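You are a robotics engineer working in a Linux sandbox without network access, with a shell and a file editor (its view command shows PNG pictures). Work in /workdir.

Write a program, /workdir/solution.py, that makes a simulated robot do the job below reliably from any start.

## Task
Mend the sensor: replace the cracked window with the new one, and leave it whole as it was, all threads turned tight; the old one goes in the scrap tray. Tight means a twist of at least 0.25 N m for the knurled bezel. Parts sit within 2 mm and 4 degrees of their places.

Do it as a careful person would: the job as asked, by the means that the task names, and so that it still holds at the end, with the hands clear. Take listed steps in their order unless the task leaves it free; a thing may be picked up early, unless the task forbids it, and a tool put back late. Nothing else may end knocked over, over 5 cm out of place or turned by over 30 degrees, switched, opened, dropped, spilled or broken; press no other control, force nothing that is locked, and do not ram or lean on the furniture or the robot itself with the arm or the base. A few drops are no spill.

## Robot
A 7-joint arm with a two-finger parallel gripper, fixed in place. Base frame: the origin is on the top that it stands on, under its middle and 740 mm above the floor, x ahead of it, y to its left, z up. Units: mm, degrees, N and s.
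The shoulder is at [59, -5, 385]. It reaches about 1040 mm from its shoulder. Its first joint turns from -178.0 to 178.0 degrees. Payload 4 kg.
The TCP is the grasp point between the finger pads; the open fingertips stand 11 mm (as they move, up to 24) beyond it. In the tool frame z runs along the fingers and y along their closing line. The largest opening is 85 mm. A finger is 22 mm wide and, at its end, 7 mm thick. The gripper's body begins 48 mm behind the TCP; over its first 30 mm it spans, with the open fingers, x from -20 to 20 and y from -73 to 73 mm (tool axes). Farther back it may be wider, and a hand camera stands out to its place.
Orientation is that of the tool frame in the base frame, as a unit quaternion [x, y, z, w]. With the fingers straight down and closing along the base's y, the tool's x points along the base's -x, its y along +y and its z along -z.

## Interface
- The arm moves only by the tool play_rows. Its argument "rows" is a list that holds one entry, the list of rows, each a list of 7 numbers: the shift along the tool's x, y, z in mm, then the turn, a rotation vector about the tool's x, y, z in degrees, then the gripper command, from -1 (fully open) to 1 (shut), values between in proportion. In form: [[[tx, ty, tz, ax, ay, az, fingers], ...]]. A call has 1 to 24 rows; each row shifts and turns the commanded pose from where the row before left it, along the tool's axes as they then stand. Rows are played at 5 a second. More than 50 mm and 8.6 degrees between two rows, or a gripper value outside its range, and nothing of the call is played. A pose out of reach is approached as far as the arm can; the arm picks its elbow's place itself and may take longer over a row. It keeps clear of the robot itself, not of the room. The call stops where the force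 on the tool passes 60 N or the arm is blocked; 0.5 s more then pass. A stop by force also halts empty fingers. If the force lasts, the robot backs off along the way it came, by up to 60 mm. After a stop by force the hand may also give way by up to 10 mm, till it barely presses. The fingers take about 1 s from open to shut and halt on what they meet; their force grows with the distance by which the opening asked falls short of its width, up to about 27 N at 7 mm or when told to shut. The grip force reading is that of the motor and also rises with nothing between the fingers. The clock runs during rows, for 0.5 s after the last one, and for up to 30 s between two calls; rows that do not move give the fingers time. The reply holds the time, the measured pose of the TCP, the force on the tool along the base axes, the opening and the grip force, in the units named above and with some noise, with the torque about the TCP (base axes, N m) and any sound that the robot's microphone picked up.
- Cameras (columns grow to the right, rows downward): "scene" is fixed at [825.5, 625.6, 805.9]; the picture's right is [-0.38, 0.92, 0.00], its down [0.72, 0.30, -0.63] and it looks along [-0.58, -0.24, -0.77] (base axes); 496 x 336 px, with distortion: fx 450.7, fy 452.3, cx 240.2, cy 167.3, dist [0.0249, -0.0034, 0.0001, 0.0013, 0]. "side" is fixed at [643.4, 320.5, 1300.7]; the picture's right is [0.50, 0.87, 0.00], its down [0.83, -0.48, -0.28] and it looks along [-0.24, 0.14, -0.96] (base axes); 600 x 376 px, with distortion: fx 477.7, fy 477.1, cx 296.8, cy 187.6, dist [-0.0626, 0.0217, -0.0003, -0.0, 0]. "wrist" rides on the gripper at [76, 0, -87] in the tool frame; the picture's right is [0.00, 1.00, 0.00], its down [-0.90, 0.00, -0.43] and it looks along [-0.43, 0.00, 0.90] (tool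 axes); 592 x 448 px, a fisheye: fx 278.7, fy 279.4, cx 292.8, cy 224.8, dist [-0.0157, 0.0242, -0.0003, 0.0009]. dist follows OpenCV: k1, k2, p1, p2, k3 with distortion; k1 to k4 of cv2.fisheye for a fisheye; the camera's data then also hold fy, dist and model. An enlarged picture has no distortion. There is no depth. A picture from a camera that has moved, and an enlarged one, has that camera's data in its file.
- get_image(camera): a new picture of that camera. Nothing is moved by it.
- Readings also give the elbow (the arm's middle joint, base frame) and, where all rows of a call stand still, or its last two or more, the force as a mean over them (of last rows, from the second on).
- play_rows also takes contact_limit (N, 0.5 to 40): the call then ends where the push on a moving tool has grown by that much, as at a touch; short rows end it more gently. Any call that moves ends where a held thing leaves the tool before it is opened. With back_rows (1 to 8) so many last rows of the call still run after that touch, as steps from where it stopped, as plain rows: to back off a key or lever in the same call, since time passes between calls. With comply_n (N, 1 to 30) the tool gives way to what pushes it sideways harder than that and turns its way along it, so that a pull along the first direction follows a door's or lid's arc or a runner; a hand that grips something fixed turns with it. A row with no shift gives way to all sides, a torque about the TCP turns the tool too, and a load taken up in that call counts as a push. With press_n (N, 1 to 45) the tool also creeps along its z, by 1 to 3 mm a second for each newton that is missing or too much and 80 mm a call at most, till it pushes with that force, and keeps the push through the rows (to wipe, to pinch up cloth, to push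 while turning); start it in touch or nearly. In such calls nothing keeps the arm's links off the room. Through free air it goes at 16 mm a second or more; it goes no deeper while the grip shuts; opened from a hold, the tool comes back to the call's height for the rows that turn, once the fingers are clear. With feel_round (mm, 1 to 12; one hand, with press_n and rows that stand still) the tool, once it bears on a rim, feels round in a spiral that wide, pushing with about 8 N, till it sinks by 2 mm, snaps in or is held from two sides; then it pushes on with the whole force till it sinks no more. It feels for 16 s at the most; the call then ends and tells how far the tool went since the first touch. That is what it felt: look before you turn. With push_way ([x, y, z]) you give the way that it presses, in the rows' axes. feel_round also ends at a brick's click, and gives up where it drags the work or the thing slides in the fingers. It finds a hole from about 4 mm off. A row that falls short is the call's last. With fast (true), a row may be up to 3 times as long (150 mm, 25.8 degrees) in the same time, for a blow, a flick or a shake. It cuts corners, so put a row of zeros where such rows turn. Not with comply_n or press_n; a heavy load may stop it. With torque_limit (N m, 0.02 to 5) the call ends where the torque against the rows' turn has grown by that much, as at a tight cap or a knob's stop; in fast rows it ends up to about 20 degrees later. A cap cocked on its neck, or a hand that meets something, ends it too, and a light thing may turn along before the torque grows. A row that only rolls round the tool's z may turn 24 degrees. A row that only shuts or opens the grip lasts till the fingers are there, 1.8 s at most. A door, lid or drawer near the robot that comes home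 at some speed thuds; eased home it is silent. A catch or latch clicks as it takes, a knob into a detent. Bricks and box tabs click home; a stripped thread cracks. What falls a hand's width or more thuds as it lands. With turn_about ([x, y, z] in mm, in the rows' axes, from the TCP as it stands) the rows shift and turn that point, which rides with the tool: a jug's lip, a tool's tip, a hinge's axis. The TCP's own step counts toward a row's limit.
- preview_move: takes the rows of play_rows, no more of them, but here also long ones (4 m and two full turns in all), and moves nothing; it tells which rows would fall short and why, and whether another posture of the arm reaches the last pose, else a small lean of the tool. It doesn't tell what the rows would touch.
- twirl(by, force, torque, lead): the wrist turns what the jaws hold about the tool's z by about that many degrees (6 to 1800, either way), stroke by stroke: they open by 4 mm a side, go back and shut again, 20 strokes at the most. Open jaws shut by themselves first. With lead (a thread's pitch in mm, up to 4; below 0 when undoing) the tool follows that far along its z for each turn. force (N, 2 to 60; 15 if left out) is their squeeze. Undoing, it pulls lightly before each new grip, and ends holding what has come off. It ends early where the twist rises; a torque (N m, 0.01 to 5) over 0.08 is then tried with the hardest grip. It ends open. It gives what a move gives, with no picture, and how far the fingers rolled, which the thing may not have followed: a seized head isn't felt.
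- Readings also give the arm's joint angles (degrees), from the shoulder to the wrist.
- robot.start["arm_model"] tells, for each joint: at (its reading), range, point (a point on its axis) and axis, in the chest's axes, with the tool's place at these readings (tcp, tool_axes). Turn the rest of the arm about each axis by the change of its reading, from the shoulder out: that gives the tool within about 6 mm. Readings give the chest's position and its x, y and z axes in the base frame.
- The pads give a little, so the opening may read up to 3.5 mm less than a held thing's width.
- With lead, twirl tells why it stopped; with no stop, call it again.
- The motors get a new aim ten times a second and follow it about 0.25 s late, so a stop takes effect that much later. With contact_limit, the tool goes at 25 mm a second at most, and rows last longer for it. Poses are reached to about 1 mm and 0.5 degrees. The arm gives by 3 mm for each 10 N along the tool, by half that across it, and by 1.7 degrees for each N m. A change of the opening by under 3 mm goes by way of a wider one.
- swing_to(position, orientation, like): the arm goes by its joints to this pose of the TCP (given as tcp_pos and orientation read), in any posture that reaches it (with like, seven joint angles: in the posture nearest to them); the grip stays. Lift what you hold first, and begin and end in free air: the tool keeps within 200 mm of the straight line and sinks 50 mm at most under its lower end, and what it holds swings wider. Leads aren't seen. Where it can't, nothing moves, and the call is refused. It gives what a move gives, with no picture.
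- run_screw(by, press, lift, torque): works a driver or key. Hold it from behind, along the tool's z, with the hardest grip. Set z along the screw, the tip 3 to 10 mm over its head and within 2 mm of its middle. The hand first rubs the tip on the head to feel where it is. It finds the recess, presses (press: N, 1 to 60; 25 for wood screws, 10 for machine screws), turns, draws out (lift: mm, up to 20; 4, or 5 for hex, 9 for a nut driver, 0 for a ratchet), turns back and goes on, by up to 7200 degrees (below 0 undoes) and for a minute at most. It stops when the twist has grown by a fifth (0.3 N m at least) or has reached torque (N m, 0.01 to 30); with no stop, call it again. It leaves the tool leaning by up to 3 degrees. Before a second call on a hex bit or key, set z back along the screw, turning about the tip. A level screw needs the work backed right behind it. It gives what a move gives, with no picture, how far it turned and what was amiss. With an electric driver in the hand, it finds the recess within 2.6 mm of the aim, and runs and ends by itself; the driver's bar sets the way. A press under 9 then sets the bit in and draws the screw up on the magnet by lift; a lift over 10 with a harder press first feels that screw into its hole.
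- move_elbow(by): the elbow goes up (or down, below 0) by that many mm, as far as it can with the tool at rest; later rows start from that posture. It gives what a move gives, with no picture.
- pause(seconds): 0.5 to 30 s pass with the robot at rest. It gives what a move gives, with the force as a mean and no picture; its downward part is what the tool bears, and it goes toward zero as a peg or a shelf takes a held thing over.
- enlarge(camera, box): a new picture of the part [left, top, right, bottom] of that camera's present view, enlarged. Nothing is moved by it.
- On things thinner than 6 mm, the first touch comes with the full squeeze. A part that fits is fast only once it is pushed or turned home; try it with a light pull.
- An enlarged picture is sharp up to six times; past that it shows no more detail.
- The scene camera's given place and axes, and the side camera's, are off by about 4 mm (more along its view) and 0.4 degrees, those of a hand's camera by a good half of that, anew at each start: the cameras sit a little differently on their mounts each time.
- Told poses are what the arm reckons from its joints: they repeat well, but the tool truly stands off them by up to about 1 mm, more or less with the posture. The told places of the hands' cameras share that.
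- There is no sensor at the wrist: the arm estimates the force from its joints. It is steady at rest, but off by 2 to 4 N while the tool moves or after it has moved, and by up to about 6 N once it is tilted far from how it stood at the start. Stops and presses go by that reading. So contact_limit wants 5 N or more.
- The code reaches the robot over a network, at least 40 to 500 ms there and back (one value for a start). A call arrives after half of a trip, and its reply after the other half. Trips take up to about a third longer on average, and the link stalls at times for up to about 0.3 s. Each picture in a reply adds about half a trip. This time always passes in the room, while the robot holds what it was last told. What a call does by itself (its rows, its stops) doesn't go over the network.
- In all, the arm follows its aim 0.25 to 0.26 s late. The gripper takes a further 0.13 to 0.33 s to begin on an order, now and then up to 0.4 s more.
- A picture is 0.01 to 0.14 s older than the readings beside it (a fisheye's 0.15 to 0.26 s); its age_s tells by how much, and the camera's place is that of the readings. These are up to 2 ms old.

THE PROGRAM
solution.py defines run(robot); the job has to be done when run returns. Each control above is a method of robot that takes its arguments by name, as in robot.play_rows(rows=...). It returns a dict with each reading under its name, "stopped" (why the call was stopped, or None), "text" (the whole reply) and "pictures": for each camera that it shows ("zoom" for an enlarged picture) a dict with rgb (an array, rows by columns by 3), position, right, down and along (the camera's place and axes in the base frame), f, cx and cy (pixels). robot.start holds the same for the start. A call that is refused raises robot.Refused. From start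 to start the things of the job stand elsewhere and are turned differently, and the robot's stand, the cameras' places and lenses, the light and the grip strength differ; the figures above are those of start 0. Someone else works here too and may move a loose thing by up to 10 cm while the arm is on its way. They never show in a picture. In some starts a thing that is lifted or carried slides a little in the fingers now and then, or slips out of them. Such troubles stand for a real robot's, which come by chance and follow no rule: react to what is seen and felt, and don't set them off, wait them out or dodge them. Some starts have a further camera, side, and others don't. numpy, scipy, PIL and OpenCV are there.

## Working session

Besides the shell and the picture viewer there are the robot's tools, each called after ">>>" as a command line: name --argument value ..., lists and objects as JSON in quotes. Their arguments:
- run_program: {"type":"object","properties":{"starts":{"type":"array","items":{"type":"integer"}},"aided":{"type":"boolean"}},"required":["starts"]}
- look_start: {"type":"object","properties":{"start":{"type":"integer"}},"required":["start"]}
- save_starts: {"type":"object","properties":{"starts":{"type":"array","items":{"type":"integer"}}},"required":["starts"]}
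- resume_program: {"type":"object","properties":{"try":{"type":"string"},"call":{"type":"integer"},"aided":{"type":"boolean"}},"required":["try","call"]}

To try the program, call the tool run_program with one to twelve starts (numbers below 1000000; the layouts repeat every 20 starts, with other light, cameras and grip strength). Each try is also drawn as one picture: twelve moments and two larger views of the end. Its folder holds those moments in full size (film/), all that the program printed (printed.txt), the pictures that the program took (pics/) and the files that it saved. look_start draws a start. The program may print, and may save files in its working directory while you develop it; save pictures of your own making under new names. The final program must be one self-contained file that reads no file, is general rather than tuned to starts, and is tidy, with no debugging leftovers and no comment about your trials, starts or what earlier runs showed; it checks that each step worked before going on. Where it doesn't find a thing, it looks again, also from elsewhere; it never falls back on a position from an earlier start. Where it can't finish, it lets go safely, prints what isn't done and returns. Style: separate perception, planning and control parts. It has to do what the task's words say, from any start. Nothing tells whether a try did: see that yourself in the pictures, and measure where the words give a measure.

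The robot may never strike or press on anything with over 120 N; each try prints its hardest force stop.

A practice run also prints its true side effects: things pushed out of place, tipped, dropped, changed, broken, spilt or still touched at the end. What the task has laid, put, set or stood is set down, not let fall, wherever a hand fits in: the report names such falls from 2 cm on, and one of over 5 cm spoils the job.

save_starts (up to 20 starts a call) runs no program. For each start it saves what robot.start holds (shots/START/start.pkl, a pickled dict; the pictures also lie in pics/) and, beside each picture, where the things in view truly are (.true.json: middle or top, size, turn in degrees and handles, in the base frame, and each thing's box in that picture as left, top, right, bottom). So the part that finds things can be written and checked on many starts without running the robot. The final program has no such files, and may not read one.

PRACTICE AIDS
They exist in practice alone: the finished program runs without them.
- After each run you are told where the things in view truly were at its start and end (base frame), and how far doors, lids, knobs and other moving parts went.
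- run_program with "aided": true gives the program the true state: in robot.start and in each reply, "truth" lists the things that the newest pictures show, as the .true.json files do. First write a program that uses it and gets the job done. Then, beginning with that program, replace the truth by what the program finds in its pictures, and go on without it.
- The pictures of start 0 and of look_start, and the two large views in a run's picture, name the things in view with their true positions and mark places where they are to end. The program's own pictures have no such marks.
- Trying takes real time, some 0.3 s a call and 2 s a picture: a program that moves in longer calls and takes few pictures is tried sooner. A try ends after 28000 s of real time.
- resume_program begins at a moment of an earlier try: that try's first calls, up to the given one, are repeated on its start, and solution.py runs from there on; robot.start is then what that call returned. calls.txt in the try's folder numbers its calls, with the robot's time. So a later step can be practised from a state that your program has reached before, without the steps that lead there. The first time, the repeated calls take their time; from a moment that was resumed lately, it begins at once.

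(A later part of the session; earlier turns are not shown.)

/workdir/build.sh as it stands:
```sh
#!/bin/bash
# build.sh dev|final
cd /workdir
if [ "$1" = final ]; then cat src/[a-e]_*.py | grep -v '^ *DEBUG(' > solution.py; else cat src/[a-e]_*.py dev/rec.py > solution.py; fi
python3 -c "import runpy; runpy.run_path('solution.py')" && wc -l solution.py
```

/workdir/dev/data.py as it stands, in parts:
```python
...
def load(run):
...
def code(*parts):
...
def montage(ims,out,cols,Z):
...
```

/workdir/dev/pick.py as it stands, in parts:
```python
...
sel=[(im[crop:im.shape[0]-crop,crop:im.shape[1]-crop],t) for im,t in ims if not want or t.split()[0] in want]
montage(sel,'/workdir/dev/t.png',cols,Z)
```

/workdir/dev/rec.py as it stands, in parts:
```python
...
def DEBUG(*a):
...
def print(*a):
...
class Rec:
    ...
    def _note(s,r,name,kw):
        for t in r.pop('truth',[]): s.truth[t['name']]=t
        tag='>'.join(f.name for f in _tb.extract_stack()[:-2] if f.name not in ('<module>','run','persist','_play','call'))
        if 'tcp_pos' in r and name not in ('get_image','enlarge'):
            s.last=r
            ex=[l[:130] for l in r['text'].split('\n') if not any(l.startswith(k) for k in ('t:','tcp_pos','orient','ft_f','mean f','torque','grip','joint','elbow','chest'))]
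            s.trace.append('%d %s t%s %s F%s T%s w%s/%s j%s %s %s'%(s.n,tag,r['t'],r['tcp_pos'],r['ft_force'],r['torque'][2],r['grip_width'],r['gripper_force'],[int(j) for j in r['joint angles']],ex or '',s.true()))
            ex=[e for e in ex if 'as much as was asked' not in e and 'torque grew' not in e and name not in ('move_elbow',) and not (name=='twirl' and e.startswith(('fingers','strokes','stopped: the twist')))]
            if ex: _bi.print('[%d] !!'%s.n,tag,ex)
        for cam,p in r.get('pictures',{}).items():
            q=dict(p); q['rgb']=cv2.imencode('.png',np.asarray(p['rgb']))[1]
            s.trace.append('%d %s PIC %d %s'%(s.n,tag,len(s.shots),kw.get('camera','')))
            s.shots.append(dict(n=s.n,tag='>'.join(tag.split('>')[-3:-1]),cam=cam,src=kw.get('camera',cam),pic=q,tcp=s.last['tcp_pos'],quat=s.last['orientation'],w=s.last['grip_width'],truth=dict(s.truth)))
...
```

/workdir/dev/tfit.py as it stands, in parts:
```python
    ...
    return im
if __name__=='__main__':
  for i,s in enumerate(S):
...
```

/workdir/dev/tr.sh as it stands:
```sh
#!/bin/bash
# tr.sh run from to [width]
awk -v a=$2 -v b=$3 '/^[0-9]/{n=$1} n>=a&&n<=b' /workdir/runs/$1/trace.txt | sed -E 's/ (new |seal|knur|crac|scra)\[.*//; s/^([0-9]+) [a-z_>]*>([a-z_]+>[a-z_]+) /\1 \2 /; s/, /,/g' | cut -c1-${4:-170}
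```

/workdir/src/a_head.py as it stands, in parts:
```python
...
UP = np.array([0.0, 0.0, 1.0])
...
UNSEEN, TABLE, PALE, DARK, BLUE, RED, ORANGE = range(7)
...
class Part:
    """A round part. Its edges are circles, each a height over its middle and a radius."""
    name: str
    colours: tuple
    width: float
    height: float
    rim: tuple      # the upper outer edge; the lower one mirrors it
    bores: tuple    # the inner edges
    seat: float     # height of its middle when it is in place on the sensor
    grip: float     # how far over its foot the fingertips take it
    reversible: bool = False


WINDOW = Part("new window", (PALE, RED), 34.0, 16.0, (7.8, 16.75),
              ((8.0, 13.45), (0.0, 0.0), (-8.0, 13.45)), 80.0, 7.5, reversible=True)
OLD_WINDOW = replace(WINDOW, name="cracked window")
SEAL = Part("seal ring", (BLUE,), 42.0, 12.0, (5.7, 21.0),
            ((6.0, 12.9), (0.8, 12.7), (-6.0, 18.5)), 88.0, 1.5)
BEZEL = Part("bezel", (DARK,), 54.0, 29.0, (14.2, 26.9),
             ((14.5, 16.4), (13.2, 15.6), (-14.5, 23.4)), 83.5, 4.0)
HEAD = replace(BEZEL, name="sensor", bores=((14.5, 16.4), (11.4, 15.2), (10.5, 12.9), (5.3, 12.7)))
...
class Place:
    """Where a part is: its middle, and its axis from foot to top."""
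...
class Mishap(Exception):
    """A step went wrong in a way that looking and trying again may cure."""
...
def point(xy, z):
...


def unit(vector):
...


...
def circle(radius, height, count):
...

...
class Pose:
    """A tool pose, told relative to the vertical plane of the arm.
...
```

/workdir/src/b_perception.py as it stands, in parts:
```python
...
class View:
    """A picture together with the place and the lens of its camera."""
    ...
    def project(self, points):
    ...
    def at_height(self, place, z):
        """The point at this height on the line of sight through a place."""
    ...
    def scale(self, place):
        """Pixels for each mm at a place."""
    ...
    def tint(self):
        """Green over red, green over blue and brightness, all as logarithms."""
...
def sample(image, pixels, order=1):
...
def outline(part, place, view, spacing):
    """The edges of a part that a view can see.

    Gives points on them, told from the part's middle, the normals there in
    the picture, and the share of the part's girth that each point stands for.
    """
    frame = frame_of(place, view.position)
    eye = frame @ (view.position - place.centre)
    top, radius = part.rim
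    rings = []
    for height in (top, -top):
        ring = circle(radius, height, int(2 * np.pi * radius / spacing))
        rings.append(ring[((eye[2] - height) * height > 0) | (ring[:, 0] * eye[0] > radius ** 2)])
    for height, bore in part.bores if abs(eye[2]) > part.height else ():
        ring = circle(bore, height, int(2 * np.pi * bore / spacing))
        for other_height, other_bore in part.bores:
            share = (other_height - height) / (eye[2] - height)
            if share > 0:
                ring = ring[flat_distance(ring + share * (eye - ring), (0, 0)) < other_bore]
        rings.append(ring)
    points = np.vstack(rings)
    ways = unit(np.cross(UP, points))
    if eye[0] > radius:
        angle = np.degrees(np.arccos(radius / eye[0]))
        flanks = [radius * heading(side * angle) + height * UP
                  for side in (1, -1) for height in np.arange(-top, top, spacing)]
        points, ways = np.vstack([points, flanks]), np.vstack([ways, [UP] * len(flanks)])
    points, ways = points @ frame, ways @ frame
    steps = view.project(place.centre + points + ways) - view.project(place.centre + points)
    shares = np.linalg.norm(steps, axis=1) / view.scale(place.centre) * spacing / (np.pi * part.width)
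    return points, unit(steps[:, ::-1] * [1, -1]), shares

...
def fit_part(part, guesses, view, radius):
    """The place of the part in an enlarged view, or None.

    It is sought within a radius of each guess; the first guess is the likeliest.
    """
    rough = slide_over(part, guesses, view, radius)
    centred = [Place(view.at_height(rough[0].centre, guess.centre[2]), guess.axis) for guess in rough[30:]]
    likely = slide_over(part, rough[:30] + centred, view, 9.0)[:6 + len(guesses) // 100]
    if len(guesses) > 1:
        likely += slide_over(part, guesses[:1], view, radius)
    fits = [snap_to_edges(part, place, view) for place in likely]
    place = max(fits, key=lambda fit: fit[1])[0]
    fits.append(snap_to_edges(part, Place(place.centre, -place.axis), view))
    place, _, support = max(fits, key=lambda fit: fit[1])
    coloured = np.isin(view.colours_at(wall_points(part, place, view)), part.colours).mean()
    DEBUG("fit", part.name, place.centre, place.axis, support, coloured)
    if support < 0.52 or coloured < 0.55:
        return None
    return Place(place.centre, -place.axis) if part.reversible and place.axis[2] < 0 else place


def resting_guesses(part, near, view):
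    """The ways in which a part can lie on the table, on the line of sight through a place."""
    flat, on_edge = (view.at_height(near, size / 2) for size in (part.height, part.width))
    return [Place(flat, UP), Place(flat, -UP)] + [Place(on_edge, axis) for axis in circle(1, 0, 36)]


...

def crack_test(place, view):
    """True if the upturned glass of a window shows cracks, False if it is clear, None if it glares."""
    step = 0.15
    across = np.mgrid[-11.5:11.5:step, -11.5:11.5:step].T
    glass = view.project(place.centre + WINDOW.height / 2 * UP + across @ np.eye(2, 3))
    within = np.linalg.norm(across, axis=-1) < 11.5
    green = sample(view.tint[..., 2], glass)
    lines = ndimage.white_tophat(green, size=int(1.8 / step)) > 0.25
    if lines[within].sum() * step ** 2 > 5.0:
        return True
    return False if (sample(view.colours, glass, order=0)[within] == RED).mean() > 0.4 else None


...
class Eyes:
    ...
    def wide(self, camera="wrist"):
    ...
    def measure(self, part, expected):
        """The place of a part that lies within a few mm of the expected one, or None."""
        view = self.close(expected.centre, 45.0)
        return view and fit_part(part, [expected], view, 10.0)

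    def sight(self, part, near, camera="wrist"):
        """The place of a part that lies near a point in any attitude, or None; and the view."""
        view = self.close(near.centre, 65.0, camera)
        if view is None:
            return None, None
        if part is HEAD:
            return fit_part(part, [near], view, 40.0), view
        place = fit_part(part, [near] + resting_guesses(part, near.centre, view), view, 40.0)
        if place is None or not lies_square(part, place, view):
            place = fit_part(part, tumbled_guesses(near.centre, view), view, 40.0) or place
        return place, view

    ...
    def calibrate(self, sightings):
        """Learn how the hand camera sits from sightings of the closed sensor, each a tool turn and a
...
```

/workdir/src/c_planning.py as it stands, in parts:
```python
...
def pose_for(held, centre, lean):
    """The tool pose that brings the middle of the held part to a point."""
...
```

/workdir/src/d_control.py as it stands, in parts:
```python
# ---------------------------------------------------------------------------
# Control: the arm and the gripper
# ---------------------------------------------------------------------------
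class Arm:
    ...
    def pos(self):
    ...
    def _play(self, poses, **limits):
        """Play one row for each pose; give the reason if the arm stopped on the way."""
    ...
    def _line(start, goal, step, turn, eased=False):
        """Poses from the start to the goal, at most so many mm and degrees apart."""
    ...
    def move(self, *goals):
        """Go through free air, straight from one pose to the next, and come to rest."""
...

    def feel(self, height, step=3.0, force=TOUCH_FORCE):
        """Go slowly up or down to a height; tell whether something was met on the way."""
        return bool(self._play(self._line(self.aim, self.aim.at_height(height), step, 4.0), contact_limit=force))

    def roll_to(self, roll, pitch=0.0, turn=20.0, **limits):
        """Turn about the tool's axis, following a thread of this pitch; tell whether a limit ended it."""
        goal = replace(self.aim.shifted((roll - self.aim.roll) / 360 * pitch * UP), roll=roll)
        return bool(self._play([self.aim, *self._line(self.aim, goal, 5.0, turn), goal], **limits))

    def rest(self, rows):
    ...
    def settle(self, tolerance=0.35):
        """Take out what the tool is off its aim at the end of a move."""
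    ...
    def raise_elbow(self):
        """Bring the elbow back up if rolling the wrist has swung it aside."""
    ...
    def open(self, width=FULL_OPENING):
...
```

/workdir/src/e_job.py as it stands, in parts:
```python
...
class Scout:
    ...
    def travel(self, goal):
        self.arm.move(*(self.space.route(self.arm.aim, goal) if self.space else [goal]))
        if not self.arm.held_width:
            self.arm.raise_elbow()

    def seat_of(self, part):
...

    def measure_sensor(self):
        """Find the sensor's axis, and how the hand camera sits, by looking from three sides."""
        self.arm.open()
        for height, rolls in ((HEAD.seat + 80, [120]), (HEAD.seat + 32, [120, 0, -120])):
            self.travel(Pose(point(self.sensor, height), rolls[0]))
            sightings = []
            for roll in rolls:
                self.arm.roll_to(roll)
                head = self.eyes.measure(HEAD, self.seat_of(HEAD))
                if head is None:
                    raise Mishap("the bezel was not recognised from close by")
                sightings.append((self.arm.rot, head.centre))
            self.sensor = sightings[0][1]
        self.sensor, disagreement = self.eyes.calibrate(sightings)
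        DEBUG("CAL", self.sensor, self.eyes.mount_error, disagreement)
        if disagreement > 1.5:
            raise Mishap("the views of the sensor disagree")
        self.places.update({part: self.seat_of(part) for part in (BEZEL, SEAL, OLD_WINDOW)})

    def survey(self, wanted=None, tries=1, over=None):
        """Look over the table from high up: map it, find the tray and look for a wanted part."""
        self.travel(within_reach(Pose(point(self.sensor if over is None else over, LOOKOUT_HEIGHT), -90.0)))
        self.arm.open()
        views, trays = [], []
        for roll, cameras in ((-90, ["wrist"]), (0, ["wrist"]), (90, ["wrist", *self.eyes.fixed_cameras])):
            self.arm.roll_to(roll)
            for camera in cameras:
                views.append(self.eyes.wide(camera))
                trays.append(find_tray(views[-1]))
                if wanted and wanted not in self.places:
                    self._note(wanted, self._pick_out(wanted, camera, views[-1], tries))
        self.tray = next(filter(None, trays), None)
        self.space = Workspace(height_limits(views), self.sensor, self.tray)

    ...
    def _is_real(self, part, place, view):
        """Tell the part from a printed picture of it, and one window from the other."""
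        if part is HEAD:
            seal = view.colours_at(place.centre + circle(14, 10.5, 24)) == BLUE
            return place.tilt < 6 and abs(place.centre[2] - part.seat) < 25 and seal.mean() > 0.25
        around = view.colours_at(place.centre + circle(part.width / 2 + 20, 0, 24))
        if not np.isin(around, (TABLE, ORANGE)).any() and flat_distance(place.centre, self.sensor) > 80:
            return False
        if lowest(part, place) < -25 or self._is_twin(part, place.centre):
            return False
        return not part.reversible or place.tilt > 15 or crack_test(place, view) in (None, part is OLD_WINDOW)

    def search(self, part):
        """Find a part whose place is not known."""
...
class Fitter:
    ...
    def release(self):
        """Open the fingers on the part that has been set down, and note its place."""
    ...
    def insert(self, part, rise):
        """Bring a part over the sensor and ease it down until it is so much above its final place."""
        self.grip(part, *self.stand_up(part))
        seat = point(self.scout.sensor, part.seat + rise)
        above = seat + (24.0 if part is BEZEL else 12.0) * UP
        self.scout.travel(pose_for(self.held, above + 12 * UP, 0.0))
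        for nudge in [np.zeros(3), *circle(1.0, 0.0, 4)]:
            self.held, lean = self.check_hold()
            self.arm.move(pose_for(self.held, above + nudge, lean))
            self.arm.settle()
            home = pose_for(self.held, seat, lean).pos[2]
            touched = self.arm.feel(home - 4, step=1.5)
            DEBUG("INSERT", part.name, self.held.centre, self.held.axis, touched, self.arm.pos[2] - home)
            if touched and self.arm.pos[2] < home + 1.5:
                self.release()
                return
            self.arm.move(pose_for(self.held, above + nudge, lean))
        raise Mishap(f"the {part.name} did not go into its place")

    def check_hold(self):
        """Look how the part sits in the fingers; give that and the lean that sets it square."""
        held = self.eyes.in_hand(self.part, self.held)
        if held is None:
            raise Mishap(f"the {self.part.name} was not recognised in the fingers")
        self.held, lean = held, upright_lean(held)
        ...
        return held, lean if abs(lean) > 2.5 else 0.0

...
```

```bash
cd /workdir && cat > dev/dig.py <<'E'
import sys,glob,re
num=lambda s:[float(x) for x in re.findall(r'-?\d+\.?\d*',s)]
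for d in sorted(glob.glob('/workdir/runs/%s_start*'%sys.argv[1]),key=lambda d:int(d.split('start')[-1])):
    L=open(d+'/trace.txt').read().split('\n'); o=[]; n=0; g=0; F=0; j3=0; tw=[]; ins=[]; dn=[]; runs=[]; pic=None
    for l in L:
        if l[:1].isdigit():
            n=int(l.split()[0]); m=re.search(r' F(\[.*?\]) T\S+ w\S+/(\S+) j(\[.*?\])',l)
            if ' PIC ' in l: pic=l.split(' PIC ')[1].split()[0]
            if m:
                g=max(g,float(m[2])); F=max(F,max(map(abs,num(m[1])))); j3=max(j3,num(m[3])[1])
            if '>twist ' in l and 'rolled' in l: tw.append(re.search(r'rolled: (\d+)',l)[1]+('T' if 'rose to' in l else 'x'))
        elif '# fit' in l:
            v=num(l)
            if v[-2]<0.6 or v[-1]<0.6: o.append('%d/p%s:%s %.2f %.2f'%(n,pic,l.split()[2],v[-2],v[-1]))
        elif '# INSERT' in l: ins.append('%s%+.1f'%(l.split()[2][0],num(l)[-1]))
        elif '# DOWN' in l: dn.append('%s%+.1f'%(l.split()[2][0],num(l)[-1]))
        elif '# RUN' in l and 'True' in l: runs.append('%d/%.1f'%tuple(num(l)))
        elif '# CAL' in l: cal=num(l)[-1]
        elif '# SEATED' in l:
            v=num(l.split('|')[0])
            if not v or max(map(abs,v[:3]))>1.3 or v[3]>3: o.append('%d:seat %s %s'%(n,l.split()[2],v))
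    print(d.split('start')[-1],'grip %d F%d j2 %d cal %.1f'%(g,F,j3,cal),'dn',*dn,'in',*ins,'run',*runs,'tw',*tw,'|',*o[:8])
E
python3 dev/dig.py 022; grep -c raise_elbow runs/022_start4/trace.txt; dev/tr.sh 022_start4 225 250 130
```

```text
0 grip 27 F6 j2 76 cal 0.4 dn b-0.2 s-0.6 c-0.3 in n+0.0 s-0.5 s-0.1 b-0.1 run -102/0.0 tw 20T | 127:seat new [1.02, 1.86, 2.98, 4.21]
4 grip 34 F10 j2 78 cal 1.1 dn b-0.5 s-0.8 c-1.3 in n+4.5 n+5.1 n+3.9 n-0.5 s+2.1 s+3.5 s-0.7 b+3.0 b+2.4 b+3.0 b+0.3 run -100/0.0 tw 1T | 94/p23:cracked 0.77 0.50
23 grip 44 F7 j2 77 cal 0.4 dn b-0.3 s+1.1 c-0.3 n-0.2 in n-0.4 n+0.2 s-0.1 b-0.4 run -88/0.0 tw 10T | 93/p23:cracked 0.77 0.58
33 grip 36 F7 j2 79 cal 0.3 dn b-0.2 s-0.6 c-0.5 in n-0.2 s-0.4 b-0.1 run -95/0.0 tw 1T | 118:seat new [2.88, 0.56, 4.68, 5.29] 120:seat new [-0.29, -1.16, -1.98, 0.86] 138:seat seal [1.62, 0.51, 0.99, 0.38]
5
225 shut_on>rest t379.4 [552.3,189.3,95.7] F[-2.1,0.2,1.1] T-0.04 w52.7/33.5 j[-8,66,-56,88,61,60,97] 
226 tighten>move t380.4 [552.3,189.3,95.7] F[-1.7,-0.2,1.1] T-0.06 w52.7/33.7 j[-8,66,-56,88,61,60,97] 
227 tighten>roll_to t385.6 [553.2,192.3,95.7] F[-2.3,2.0,1.4] T-0.25 w52.7/33.4 j[36,53,26,90,-31,43,-117] 
   # RUN False -142.0 1.71
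228 open>rest t387.0 [552.7,189.9,94.5] F[0.0,1.1,0.7] T-0.04 w72.5/0.0 j[36,53,27,90,-31,44,-117] 
229 regrip_bezel>move t388.0 [552.7,189.9,94.4] F[-0.1,0.7,0.3] T-0.06 w72.5/0.2 j[36,53,27,90,-31,44,-117] 
230 regrip_bezel>roll_to t392.9 [552.6,189.5,94.3] F[-0.2,1.2,-0.2] T-0.02 w72.5/0.0 j[-7,65,-54,88,60,58,98] 
231 regrip_bezel>feel t393.7 [552.6,189.7,94.6] F[0.0,2.0,-0.9] T-0.04 w72.5/0.1 j[-7,65,-54,88,60,58,98] 
232 shut_on>rest t395.6 [552.7,189.3,94.8] F[-1.1,-2.6,0.7] T-0.1 w53.9/32.9 j[-7,65,-54,88,59,58,98] 
233 tighten>move t396.6 [552.7,189.3,94.8] F[-1.1,-0.2,0.5] T-0.09 w53.9/33.1 j[-7,65,-54,88,59,58,98] 
234 tighten>roll_to t402.0 [547.8,187.4,94.2] F[-10.3,-5.2,5.8] T-0.08 w53.9/33.6 j[3,56,-31,88,36,46,-1] 
235 tighten>roll_to t407.4 [550.0,192.4,93.9] F[-4.8,1.6,2.0] T-0.13 w53.9/33.3 j[20,51,-1,89,0,38,-93] 
236 tighten>roll_to t410.2 [552.9,191.9,93.4] F[-1.1,3.5,2.0] T-0.05 w53.9/33.3 j[27,51,11,89,-14,40,-131] 
   # RUN False -142.0 0.53
237 open>rest t411.9 [552.8,189.6,93.7] F[-0.2,1.4,-0.4] T-0.08 w71.9/0.0 j[27,51,11,89,-14,39,-130] 
238 regrip_bezel>move t412.9 [552.7,189.6,93.6] F[-0.2,1.7,0.0] T-0.08 w71.9/0.1 j[27,51,11,89,-14,39,-130] 
239 regrip_bezel>roll_to t418.0 [552.2,189.3,93.0] F[-0.6,1.8,0.7] T-0.03 w71.9/0.1 j[-9,68,-58,88,64,62,96] 
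240 regrip_bezel>feel t418.8 [552.4,189.4,93.2] F[0.3,2.2,0.7] T-0.01 w71.9/0.0 j[-9,68,-58,88,64,62,96] 
241 shut_on>rest t420.8 [552.4,189.3,93.4] F[-0.9,0.7,1.4] T-0.02 w53.6/33.3 j[-8,68,-58,87,64,62,96] 
242 tighten>move t421.8 [552.5,189.3,93.3] F[-2.2,-3.8,2.5] T-0.01 w53.6/33.7 j[-8,68,-58,87,64,62,96] 
243 tighten>roll_to t427.2 [548.0,188.2,92.8] F[-7.4,-4.1,3.1] T0.05 w53.3/32.3 j[0,58,-37,88,44,49,-6] 
244 tighten>roll_to t432.6 [550.2,191.6,92.3] F[-5.4,-1.2,4.8] T0.02 w53.3/32.2 j[15,52,-9,89,10,39,-100] 
245 tighten>roll_to t433.8 [550.6,191.6,92.3] F[0.3,-1.2,-1.1] T-0.3 w53.3/32.0 j[17,52,-6,89,8,39,-106] ['stopped in row 3: the t
   # RUN True -100.14 0.0
246 open>rest t434.8 [550.7,191.8,92.4] F[0.6,0.6,0.1] T0.03 w72.5/0.3 j[17,52,-6,89,8,39,-105] 
247 bears_twist>roll_to t437.5 [550.4,191.1,92.4] F[-0.9,1.4,0.8] T0.03 w72.5/0.0 j[-7,65,-54,88,59,58,-17] 
248 _run_module_as_main>_run_code>tighten>bears_twist><genexpr>>twist t449.9 [550.5,191.6,92.7] F[-0.3,1.0,0.1] T-0.1 w67.9/0.1 j[
249 _run_module_as_main>_run_code>tighten>bears_twist><genexpr>>twist>open>rest t451.4 [550.5,191.6,92.7] F[0.3,1.0,-0.2] T-0.12 w
250 tighten>move t452.6 [550.6,191.5,127.1] F[-0.5,0.3,0.2] T-0.07 w85.2/0.1 j[-6,61,-54,87,55,60,-17] 
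```

```bash
cd /workdir && dev/tr.sh 022_start4 19 33 130; dev/tr.sh 022_start0 127 127;  dev/tr.sh 022_start33 118 120 120; cat > dev/ov.py <<'E'
# ov.py cols size run:pic ... : overlay the logged fits on their pictures
from data import *
import re
globals().update(code('a','b'))
PARTS={'sensor':HEAD,'bezel':BEZEL,'seal':SEAL,'new':WINDOW,'cracked':OLD_WINDOW}
num=lambda s:[float(x) for x in re.findall(r'-?\d+\.?\d*',s)]
_c={}
def shot(run,i):
    if run not in _c:
        _c.clear(); _c[run]=load(run)
    S=_c[run]; err=np.zeros(3); fits=[]; cur=None
    for l in open(glob.glob('/workdir/runs/'+run)[0]+'/trace.txt'):
        if ' PIC ' in l:
            cur=int(l.split(' PIC ')[1].split()[0])
            if cur>i: break
        if '# CAL' in l and cur<i: err=np.array(num(l)[3:6])
        if '# fit' in l and cur==i: v=num(l); fits.append((PARTS[l.split()[2]],Place(np.array(v[:3]),unit(np.array(v[3:6])))))
    s=S[i]; wide=[w for w in S[:i+1] if w['cam']==s['src']][-1]
    return View(s['pic'],Rotation.from_quat(s['quat']).apply(err) if s['src']=='wrist' else 0.,View(wide['pic']).table_tint),fits,s
def draw(view,fits,crop=True):
    im=view.rgb.astype(np.uint8).copy()
    for (part,place),col in zip(fits,[(255,255,0),(0,255,255),(255,0,255)]):
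        pts,_,_=outline(part,place,view,2.5)
        for q in view.project(place.centre+pts): cv2.circle(im,tuple(int(round(v*16)) for v in q),20,col,-1,cv2.LINE_AA,4)
    if crop and fits:
        c=view.project(fits[0][1].centre).astype(int); h=int(view.scale(fits[0][1].centre)*38); im=im[max(c[1]-h,0):c[1]+h,max(c[0]-h,0):c[0]+h]
    return im
if __name__=='__main__':
    ims=[]
    for a in sys.argv[3:]:
        r,i=a.split(':'); r=r.replace('_','_start'); v,f,_=shot(r,int(i.rstrip('w'))); ims.append((draw(v,f,not i.endswith('w')),a))
    montage(ims,'/workdir/dev/t.png',int(sys.argv[1]),int(sys.argv[2]))
E
```

```text
19 travel>move t30.8 [549.6,189.5,163.7] F[-0.1,0.8,1.6] T0.05 w85.2/0.0 j[-12,68,-73,86,67,76,72] 
20 travel>raise_elbow t33.5 [549.8,189.6,164.5] F[0.3,0.1,-0.7] T-0.07 w85.2/0.0 j[9,46,-19,87,18,49,105] ['out of reach,approache
21 measure_sensor>roll_to t34.7 [549.7,189.6,164.1] F[0.4,0.2,0.4] T-0.1 w85.2/0.0 j[9,46,-19,87,18,49,105] 
22 measure>close PIC 11 wrist
   # fit sensor [549.86 189.99  84.49] [ 0.02 -0.02  1.  ] 0.87 0.94
23 travel>move t36.3 [549.4,189.7,116.1] F[-1.0,0.3,2.2] T-0.01 w85.2/0.0 j[10,50,-18,89,20,43,103] 
24 measure_sensor>roll_to t37.5 [549.4,189.7,116.1] F[-1.0,0.5,1.5] T-0.01 w85.2/0.0 j[10,50,-18,89,20,43,103] 
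25 measure>close PIC 12 wrist
   # fit sensor [549.7  189.86  84.65] [ 0.02 -0.01  1.  ] 0.85 0.83
26 measure_sensor>roll_to t40.6 [549.1,190.4,116.0] F[0.2,2.3,-0.6] T-0.09 w85.2/0.0 j[34,50,22,90,-24,44,19] 
27 measure>close PIC 13 wrist
   # fit sensor [553.67 191.15  85.24] [-0.03  0.    1.  ] 0.83 0.89
28 measure_sensor>roll_to t43.9 [548.9,189.7,115.8] F[-1.3,1.0,0.9] T-0.07 w85.2/0.0 j[51,60,56,91,-56,60,-77] 
29 measure>close PIC 14 wrist
   # fit sensor [554.67 188.06  86.55] [-0.    0.01  1.  ] 0.83 0.83
   # CAL [552.68 189.69  83.5 ] [-1.72  1.66  1.98] 1.07
   # DONE measure the sensor |
30 travel>move t49.5 [552.3,189.6,143.6] F[1.2,2.1,-0.4] T-0.09 w85.2/0.1 j[43,51,38,89,-37,53,-1] 
31 travel>raise_elbow t51.2 [552.1,189.7,143.4] F[0.0,-0.1,-0.2] T-0.1 w85.2/0.1 j[30,46,15,88,-15,46,-18] ['out of reach,approach
32 sight>close PIC 15 wrist
   # fit bezel [552.34 189.42  83.44] [-0.02  0.01  1.  ] 0.75 0.89
33 open>rest t53.5 [552.2,189.6,143.1] F[0.3,0.9,0.5] T-0.07 w72.5/0.1 j[29,46,15,88,-15,46,-17] 
127 measure>close PIC 28 wrist
   # fit new window [255.89 455.29  82.98] [ 0.05  0.05 -1.  ] 0.8 0.89
   # SEATED new window [1.02 1.86 2.98] 4.21 |
118 measure>close PIC 28 wrist
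   # fit new window [504.06  89.51  84.68] [ 0.09  0.02 -1.  ] 0.67 0.94
   # SEATED new window [2.88 0.56 4.68] 5.29 |
119 travel>move t245.2 [501.7,88.5,137.2] F[0.1,-0.8,0.9] T0.1 w52.5/0.1 j[0,42,-18,104,21,36,40] 
120 measure>close PIC 29 wrist
   # fit new window [500.89  87.8   78.02] [0.01 0.01 1.  ] 0.8 0.89
   # SEATED new window [-0.29 -1.16 -1.98] 0.86 |
```

```bash
cd /workdir && grep -E '^   # (fit|INS|SEAT|DOWN|DONE t)' runs/022_start4/trace.txt | sed -n 7,60p | sed -E 's/ \| new[^ ]* \[[^]]*\][^ ]* / | /; s/crac.*\/0$//; s/  +/ /g' | cut -c1-110; cd dev; python3 ov.py 4 390 022_4:12 022_4:13 022_4:14 022_4:15 022_0:28 022_33:28 022_33:29 022_0:29
```

```text
 # fit bezel [552.34 189.42 83.44] [-0.02 0.01 1. ] 0.75 0.89
 # fit bezel [388.37 132.68 55.22] [-0.02 -0.01 1. ] 0.77 1.0
 # DOWN bezel [0.62 0.69 8.79] [-0.02 0. -1. ] True -0.45
 # fit bezel [388.82 132.81 14.24] [-0.03 -0. 1. ] 0.76 1.0
 # DONE take off the bezel | seal[552, 190, 88]/-1/0 knur[386, 134, 15]/-82/0 
 # fit seal ring [554.11 189.39 88.46] [-0.01 -0.01 1. ] 0.82 1.0
 # fit seal ring [386.11 28.51 45.39] [0.01 0.01 1. ] 0.89 1.0
 # DOWN seal ring [-0.72 0.39 18.21] [ 0.01 -0.01 -1. ] True -0.79
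 # fit seal ring [386.74 28.48 5.6 ] [0. 0. 1.] 0.84 1.0
 # DONE take off the seal ring | seal[385, 30, 6]/-4/0 knur[386, 134, 15]/-82/0 
 # fit cracked window [552.23 189.34 78.98] [-0.01 0.02 1. ] 0.64 0.97
 # fit cracked window [776.87 230.73 55.39] [ 0.13 0.05 -0.99] 0.77 0.5
 # DOWN cracked window [ 0.13 0. 23.72] [-0.02 -0.01 -1. ] True -1.3
 # fit cracked window [774.24 230.08 11.31] [-0.02 -0. 1. ] 0.81 0.92
 # fit new window [379.61 323.88 7.72] [-0.02 -0.01 1. ] 0.8 0.78
 # fit new window [552.22 187.88 103.71] [ 0.02 -0.01 1. ] 0.79 0.75
 # INSERT new window [-0.4 0.64 23.09] [ 0.01 0.02 -1. ] True 4.51
 # fit new window [554.01 189.52 91.91] [ 0.02 -0.01 1. ] 0.76 0.72
 # INSERT new window [-1.000e-02 8.400e-01 2.319e+01] [ 0.01 0.02 -1. ] True 5.11
 # fit new window [553.63 189.57 92.14] [ 0.02 -0. 1. ] 0.77 0.72
 # INSERT new window [-0.2 0.73 23.66] [ 0.02 0.02 -1. ] True 3.94
 # fit new window [552.84 191.13 92.82] [ 0.02 -0.01 1. ] 0.8 0.72
 # INSERT new window [-0.06 0.81 23.08] [ 0.01 0.02 -1. ] True -0.48
 # fit new window [551.71 189.62 78.88] [-0.01 -0. 1. ] 0.85 0.89
 # SEATED new window [-0.97 -0.07 -1.12] 0.79 | seal[385, 30, 6]/-4/0 knur[386, 134, 15]/-82/0 
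 # fit seal ring [386.63 28.29 5.82] [-0. 0. 1.] 0.87 1.0
 # fit seal ring [552.79 188.81 111.01] [0.02 0.01 1. ] 0.84 1.0
 # INSERT seal ring [-0.2 0.87 18.39] [ 0.02 -0. -1. ] True 2.11
 # fit seal ring [552.54 189.59 100.94] [0.05 0.02 1. ] 0.82 1.0
 # INSERT seal ring [-0.59 0.82 18.26] [ 0.05 0. -1. ] True 3.53
 # fit seal ring [553.84 190.07 100.26] [0. 0. 1.] 0.87 1.0
 # INSERT seal ring [-0.3 0.54 18.14] [ 0.05 0. -1. ] True -0.74
 # fit seal ring [553.12 190.56 88.35] [-0. -0. 1.] 0.94 1.0
 # SEATED seal ring [0.44 0.87 0.35] 0.24 | seal[551, 191, 88]/12/0 knur[386, 134, 15]/-82/0 
 # fit bezel [388.49 133.11 13.92] [-0.03 0. 1. ] 0.76 1.0
 # fit bezel [551.92 188.63 124.71] [-0.02 0.01 1. ] 0.77 1.0
 # INSERT bezel [-0.06 0.76 10.59] [-0.02 -0.01 -1. ] True 3.01
 # fit bezel [553.78 189.59 112.97] [0.03 0.03 1. ] 0.79 0.94
 # INSERT bezel [ 0.53 0.61 10.52] [ 0.03 -0.01 -1. ] True 2.38
 # fit bezel [553.84 190.01 112.56] [0.03 0.02 1. ] 0.79 0.97
 # INSERT bezel [-0.14 0.2 10.44] [ 0.03 -0.01 -1. ] True 2.96
 # fit bezel [553.56 190.57 112.3 ] [0.03 0.02 1. ] 0.8 0.94
 # INSERT bezel [ 0.23 0.7 10.6 ] [ 0.03 -0.01 -1. ] True 0.3
 # fit bezel [551.93 189.44 87.45] [-0.03 0. 1. ] 0.86 0.86
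 # SEATED bezel [-0.74 -0.25 -0.55] 1.6 | seal[550, 190, 88]/9/0 knur[550, 190, 88]/-82/0 
 # fit bezel [552.07 189.35 87.58] [-0.03 0. 1. ] 0.86 0.89
 # fit sensor [551.88 189.42 82.79] [-0.03 0. 1. ] 0.8 0.92
 # SEATED sensor [-0.8 -0.27 -0.71] 1.74 | seal[550, 190, 88]/9/0 knur[550, 190, 83]/-97/0 
 # DONE turn the bezel tight | seal[550, 190, 88]/9/0 knur[550, 190, 83]/-97/0 
 # fit cracked window [774.11 230.04 10.97] [-0.02 -0.01 1. ] 0.83 0.92
```

View /workdir/dev/t.png

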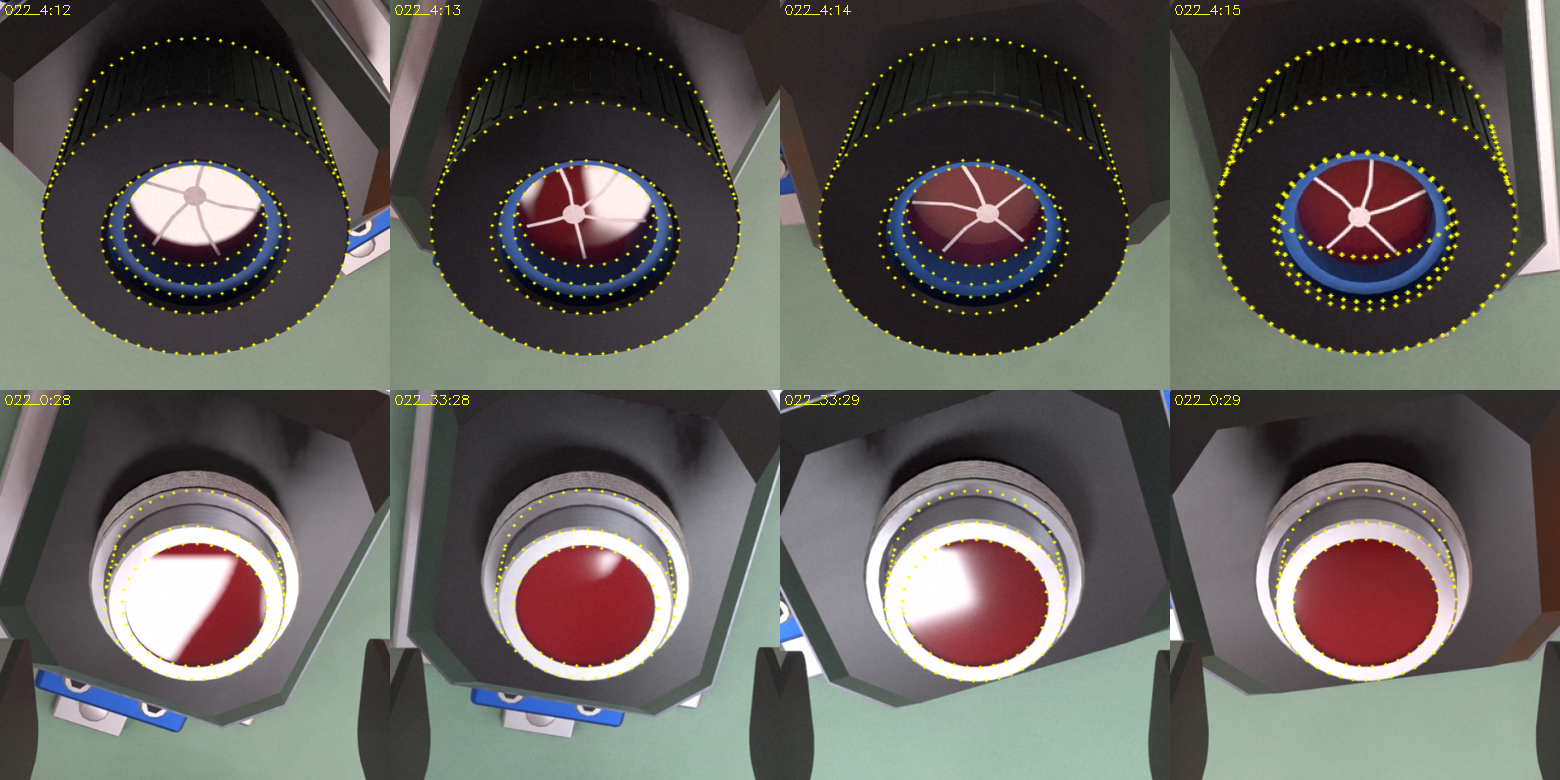

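```bash
cd /workdir && for s in 0 4 23 33; do grep -B4 '# INSERT' runs/022_start$s/trace.txt | python3 -c "
import sys,re
P=[];o=[]
for l in sys.stdin:
    m=re.search(r' t\S+ \[(.*?)\] F',l)
    if m: P.append([float(x) for x in m[1].split(',')])
    if 'INSERT' in l: o.append('%s(%.1f %.1f)'%(l.split()[2][0],P[-1][0]-P[-2][0],P[-1][1]-P[-2][1]))
print($s,*o)"; done; grep -A1 'PIC 2[12] ' runs/022_start*/trace.txt | grep 'fit cracked' | cut -c10-120;  grep '# CAL' runs/022_start*/trace.txt | cut -c10-120; grep -E '# (INSERT|DOWN) (new|seal)|# fit new' runs/022_start23/trace.txt | cut -c1-100
```

```text
0 n(-0.2 0.6) s(0.4 0.5) s(0.4 -0.2) b(-0.2 -0.7)
4 n(-0.1 -0.1) n(-0.5 -0.1) n(0.2 -0.9) n(0.0 -0.1) s(0.4 0.3) s(-0.7 -0.2) s(-0.6 -0.4) b(-1.0 0.7) b(-0.4 -0.1) b(-0.2 -1.4) b(1.0 0.3)
23 n(-0.9 -0.3) n(-0.7 0.3) s(0.7 0.6) b(-0.1 -0.4)
33 n(0.5 -0.1) s(0.2 0.1) b(-0.5 0.1)
start0/trace.txt-   # fit cracked window [253.83 452.32  77.4 ] [ 0.   -0.04 -1.  ] 0.7 0.97
start23/trace.txt-   # fit cracked window [191.68 549.28  79.47] [0.01 0.04 1.  ] 0.73 0.92
start33/trace.txt-   # fit cracked window [499.32  88.83  76.59] [0.04 0.02 1.  ] 0.62 1.0
start4/trace.txt-   # fit cracked window [552.23 189.34  78.98] [-0.01  0.02  1.  ] 0.64 0.97
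start0/trace.txt:   # CAL [254.87 453.42  83.5 ] [-3.15 -0.39  0.57] 0.42
start23/trace.txt:   # CAL [191.19 549.73  83.5 ] [-1.07 -1.45 -1.  ] 0.43
start33/trace.txt:   # CAL [501.18  88.96  83.5 ] [ 1.66  2.18 -1.16] 0.27
start4/trace.txt:   # CAL [552.68 189.69  83.5 ] [-1.72  1.66  1.98] 1.07
   # fit new window [173.27 760.74   6.  ] [-0. -0.  1.] 0.8 0.81
   # DOWN seal ring [-3.81  0.19 20.83] [ 0.58 -0.01 -0.82] True 1.09
   # fit new window [172.99 758.04   3.08] [-0.01  0.17  0.99] 0.7 1.0
   # fit new window [173.41 760.66   7.91] [-0.04 -0.04  1.  ] 0.84 0.97
   # fit new window [ -3.47 450.75  47.47] [ 0.  0. -1.] 0.89 0.75
   # DOWN new window [-2.04  0.12 20.6 ] [ 0.22 -0.   -0.97] True -0.21
   # fit new window [ -3.04 451.29   7.36] [ 0.02 -0.01 -1.  ] 0.79 0.81
   # fit new window [191.41 550.07 104.67] [-0.01  0.01  1.  ] 0.77 0.86
   # INSERT new window [-0.68  0.19 23.23] [ 0.02 -0.01 -1.  ] False -0.43
   # fit new window [191.68 550.37  93.26] [-0.02  0.01  1.  ] 0.78 0.97
   # INSERT new window [ 0.1   0.53 22.54] [ 0.01 -0.02 -1.  ] True 0.16
   # fit new window [191.3  549.65  80.27] [ 0.    0.03 -1.  ] 0.81 1.0
   # INSERT seal ring [-0.74  0.05 17.79] [ 0.01 -0.   -1.  ] True -0.09
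```

```bash
cd /workdir && python3 - <<'E'
p='src/a_head.py'; s=open(p).read()
s=s.replace('''    reversible: bool = False
''','''    reversible: bool = False
    sunk: bool = False  # only its upper face shows
''')
open(p,'w').write(s)

p='src/b_perception.py'; s=open(p).read()
s=s.replace("    for height in (top, -top):\n","    for height in [np.copysign(top, eye[2])] if part.sunk else [top, -top]:\n")
s=s.replace("    if eye[0] > radius:\n","    if eye[0] > radius and not part.sunk:\n")
s=s.replace("    if support < 0.52 or coloured < 0.55:\n","    if support < 0.52 or coloured < (0.55 if support < 0.7 else 0.4):\n")
s=s.replace('''def resting_guesses(part, near, view):
''','''def as_seen_at(part, place):
    """The part as it shows at a place: a window in the sensor is sunk in its socket."""
    return replace(part, sunk=part.reversible and abs(place.centre[2] - part.seat) < 3)


def resting_guesses(part, near, view):
''')
s=s.replace("fit_part(part, [expected], view, 10.0)","fit_part(as_seen_at(part, expected), [expected], view, 10.0)")
s=s.replace("place = fit_part(part, [near] + resting_guesses(part, near.centre, view), view, 40.0)","place = fit_part(as_seen_at(part, near), [near] + resting_guesses(part, near.centre, view), view, 40.0)")
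old=s[s.index("def crack_test(place, view):"):s.index("# ---------------------------------------------------------------------------\n# Perception: the table top")]
new='''def windows_like(place, view):
    """The windows that an upturned glass may belong to: by its cracks one of them, both if it glares."""
    step = 0.15
    across = np.mgrid[-11.5:11.5:step, -11.5:11.5:step].T
    glass = view.project(place.centre + WINDOW.height / 2 * UP + across @ np.eye(2, 3))
    within = np.linalg.norm(across, axis=-1) < 11.5
    colours = sample(view.colours, glass, order=0)[within]
    if np.isin(colours, (DARK, BLUE, TABLE)).mean() > 0.4:
        return []
    lines = ndimage.white_tophat(sample(view.tint[..., 2], glass), size=int(1.8 / step)) > 0.25
    if lines[within].sum() * step ** 2 > 5.0:
        return [OLD_WINDOW]
    return [WINDOW] if (colours == RED).mean() > 0.4 else [WINDOW, OLD_WINDOW]


'''
s=s.replace(old,new)
open(p,'w').write(s)

p='src/d_control.py'; s=open(p).read()
old=s[s.index("    def feel(self, height"):s.index("    def roll_to(self")]
new='''    def feel(self, height, step=3.0, force=TOUCH_FORCE):
        """Go slowly up or down to a height; tell whether something was met on the way."""
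        stopped = self._play(self._line(self.aim, self.aim.at_height(height), step, 4.0), contact_limit=force)
        held_back = not stopped and abs(self.pos[2] - height) > 2.5
        if held_back:
            self._play([self.aim.at_height(self.pos[2])])
        return bool(stopped or held_back)

'''
s=s.replace(old,new)
open(p,'w').write(s)

p='src/e_job.py'; s=open(p).read()
s=s.replace("crack_test(place, view) in (None, part is OLD_WINDOW)","part in windows_like(place, view)")
old=s[s.index("    def measure_sensor(self):"):s.index("    def survey(self")]
new='''    def measure_sensor(self):
        """Learn how the hand camera sits by looking at the sensor from three sides, then find its axis."""
        self.arm.open()
        self.sensor = self._sight_sensor(80, 120)[1]
        self.sensor, disagreement = self.eyes.calibrate([self._sight_sensor(32, roll) for roll in (120, 0, -120)])
        DEBUG("CAL", self.sensor, self.eyes.mount_error, disagreement)
        if disagreement > 2.0:
            raise Mishap("the views of the sensor disagree")
        self.sensor = self._sight_sensor(32, 0)[1]
        self.places.update({part: self.seat_of(part) for part in (BEZEL, SEAL, OLD_WINDOW)})

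    def _sight_sensor(self, height, roll):
        """Look at the closed sensor from so high over it; give the tool's turn and the bezel's middle."""
        self.travel(Pose(point(self.sensor, HEAD.seat + height), roll))
        head = self.eyes.measure(HEAD, self.seat_of(HEAD))
        if head is None:
            raise Mishap("the bezel was not recognised from close by")
        return self.arm.rot, head.centre

'''
s=s.replace(old,new)
old=s[s.index("        self.scout.travel(pose_for(self.held, above + 12 * UP, 0.0))"):s.index("    def check_hold(self):")]
new='''        self.scout.travel(pose_for(self.held, above + 12 * UP, 0.0))
        for nudge in [np.zeros(3), *circle(1.0, 0.0, 3), *-circle(1.5, 0.0, 3)]:
            self.held, lean = self.check_hold()
            start, home = pose_for(self.held, above + nudge, lean), pose_for(self.held, seat, lean).pos[2]
            self.arm.move(start)
            for height in (home + 7, home - 6):
                self.arm.settle()
                if self.arm.feel(height, step=1.5):
                    break
            DEBUG("INSERT", part.name, self.held.centre, self.held.axis, self.arm.pos[:2] - start.pos[:2], self.arm.pos[2] - home)
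            if self.arm.pos[2] < home + 1.5:
                self.release()
                return
            self.arm.move(start)
        raise Mishap(f"the {part.name} did not go into its place")

'''
s=s.replace(old,new)
s=s.replace('''        if not self.arm.held_width:
            self.arm.raise_elbow()
''','''        self.arm.raise_elbow()
''')
open(p,'w').write(s)
p='dev/rec.py'; s=open(p).read()
s=s.replace("_R=None\n","_R=None\nnp.set_printoptions(suppress=True)\n",1).replace("('<module>','run',","('<module>','_run_module_as_main','_run_code','<genexpr>','<listcomp>','run',")
open(p,'w').write(s)
E
cd dev; cat > t10.py <<'E'
from ov import *
for r,ids in (('017_start21',(21,28)),('022_start0',(21,28,29)),('022_start33',(21,28,29)),('022_start4',(21,31)),('022_start23',(21,32))):
    for i in ids:
        v,f,s=shot(r,i); part,old=f[0]
        cal=[num(l) for l in open('/workdir/runs/%s/trace.txt'%r) if '# CAL' in l][0]
        seat=Place(point(cal,80),UP); LOG.clear(); p=fit_part(as_seen_at(part,seat),[seat],v,10.)
        print(r,i,part.name,old.centre-seat.centre,p.centre-seat.centre,'%.1f'%p.tilt,np.round(LOG[-1][-2:],2),[w.name[0] for w in windows_like(p,v)])
E
python3 t10.py
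```

```text
017_start21 21 cracked window [-0.9  -0.45 -1.42] [-1.68 -0.33 -2.59] 1.7 [0.78 0.97] ['c']
017_start21 28 new window [0.29 0.02 0.7 ] [0.28 0.07 0.69] 2.0 [0.83 0.89] ['n']
022_start0 21 cracked window [-1.04 -1.1  -2.6 ] [-1.32 -1.06 -2.82] 1.7 [0.83 0.97] ['c']
022_start0 28 new window [1.02 1.87 2.98] [ 0.05 -0.06 -0.22] 1.0 [0.91 0.86] ['n', 'c']
022_start0 29 new window [ 0.49  0.14 -0.23] [ 1.   -0.59 -1.57] 0.4 [0.98 0.83] ['n']
022_start33 21 cracked window [-1.86 -0.13 -3.41] [-1.89  0.02 -3.55] 2.2 [0.75 1.  ] ['c']
022_start33 28 new window [2.88 0.55 4.68] [-1.63 -0.14 -2.02] 0.9 [0.9  0.92] ['n']
022_start33 29 new window [-0.29 -1.16 -1.98] [-0.25 -1.13 -1.91] 0.7 [0.9  0.86] ['n']
022_start4 21 cracked window [-0.45 -0.35 -1.02] [-1.58 -0.05 -2.8 ] 0.9 [0.79 0.97] ['c']
022_start4 31 new window [-0.97 -0.07 -1.12] [-1.49 -0.2  -1.9 ] 0.2 [0.98 0.89] ['n', 'c']
022_start23 21 cracked window [ 0.49 -0.45 -0.53] [ 0.87 -1.05 -1.63] 3.3 [0.76 0.97] ['c']Traceback (most recent call last):
  File "/workdir/dev/t10.py", line 7, in <module>
    print(r,i,part.name,old.centre-seat.centre,p.centre-seat.centre,'%.1f'%p.tilt,np.round(LOG[-1][-2:],2),[w.name[0] for w in windows_like(p,v)])
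                                               ^^^^^^^^
AttributeError: 'NoneType' object has no attribute 'centre'
```

```bash
cd /workdir && python3 - <<'E'
p='src/b_perception.py'; s=open(p).read()
s=s.replace('''        return None
    return Place(place.centre, -place.axis) if part.reversible''','''        return None
    if part.sunk and abs(place.centre[2] - part.seat) < 5:  # a face alone tells its distance poorly
        place = Place(view.at_height(place.centre, part.seat), place.axis)
    return Place(place.centre, -place.axis) if part.reversible''')
open(p,'w').write(s)
E
./build.sh dev
```

```text
1436 solution.py
```

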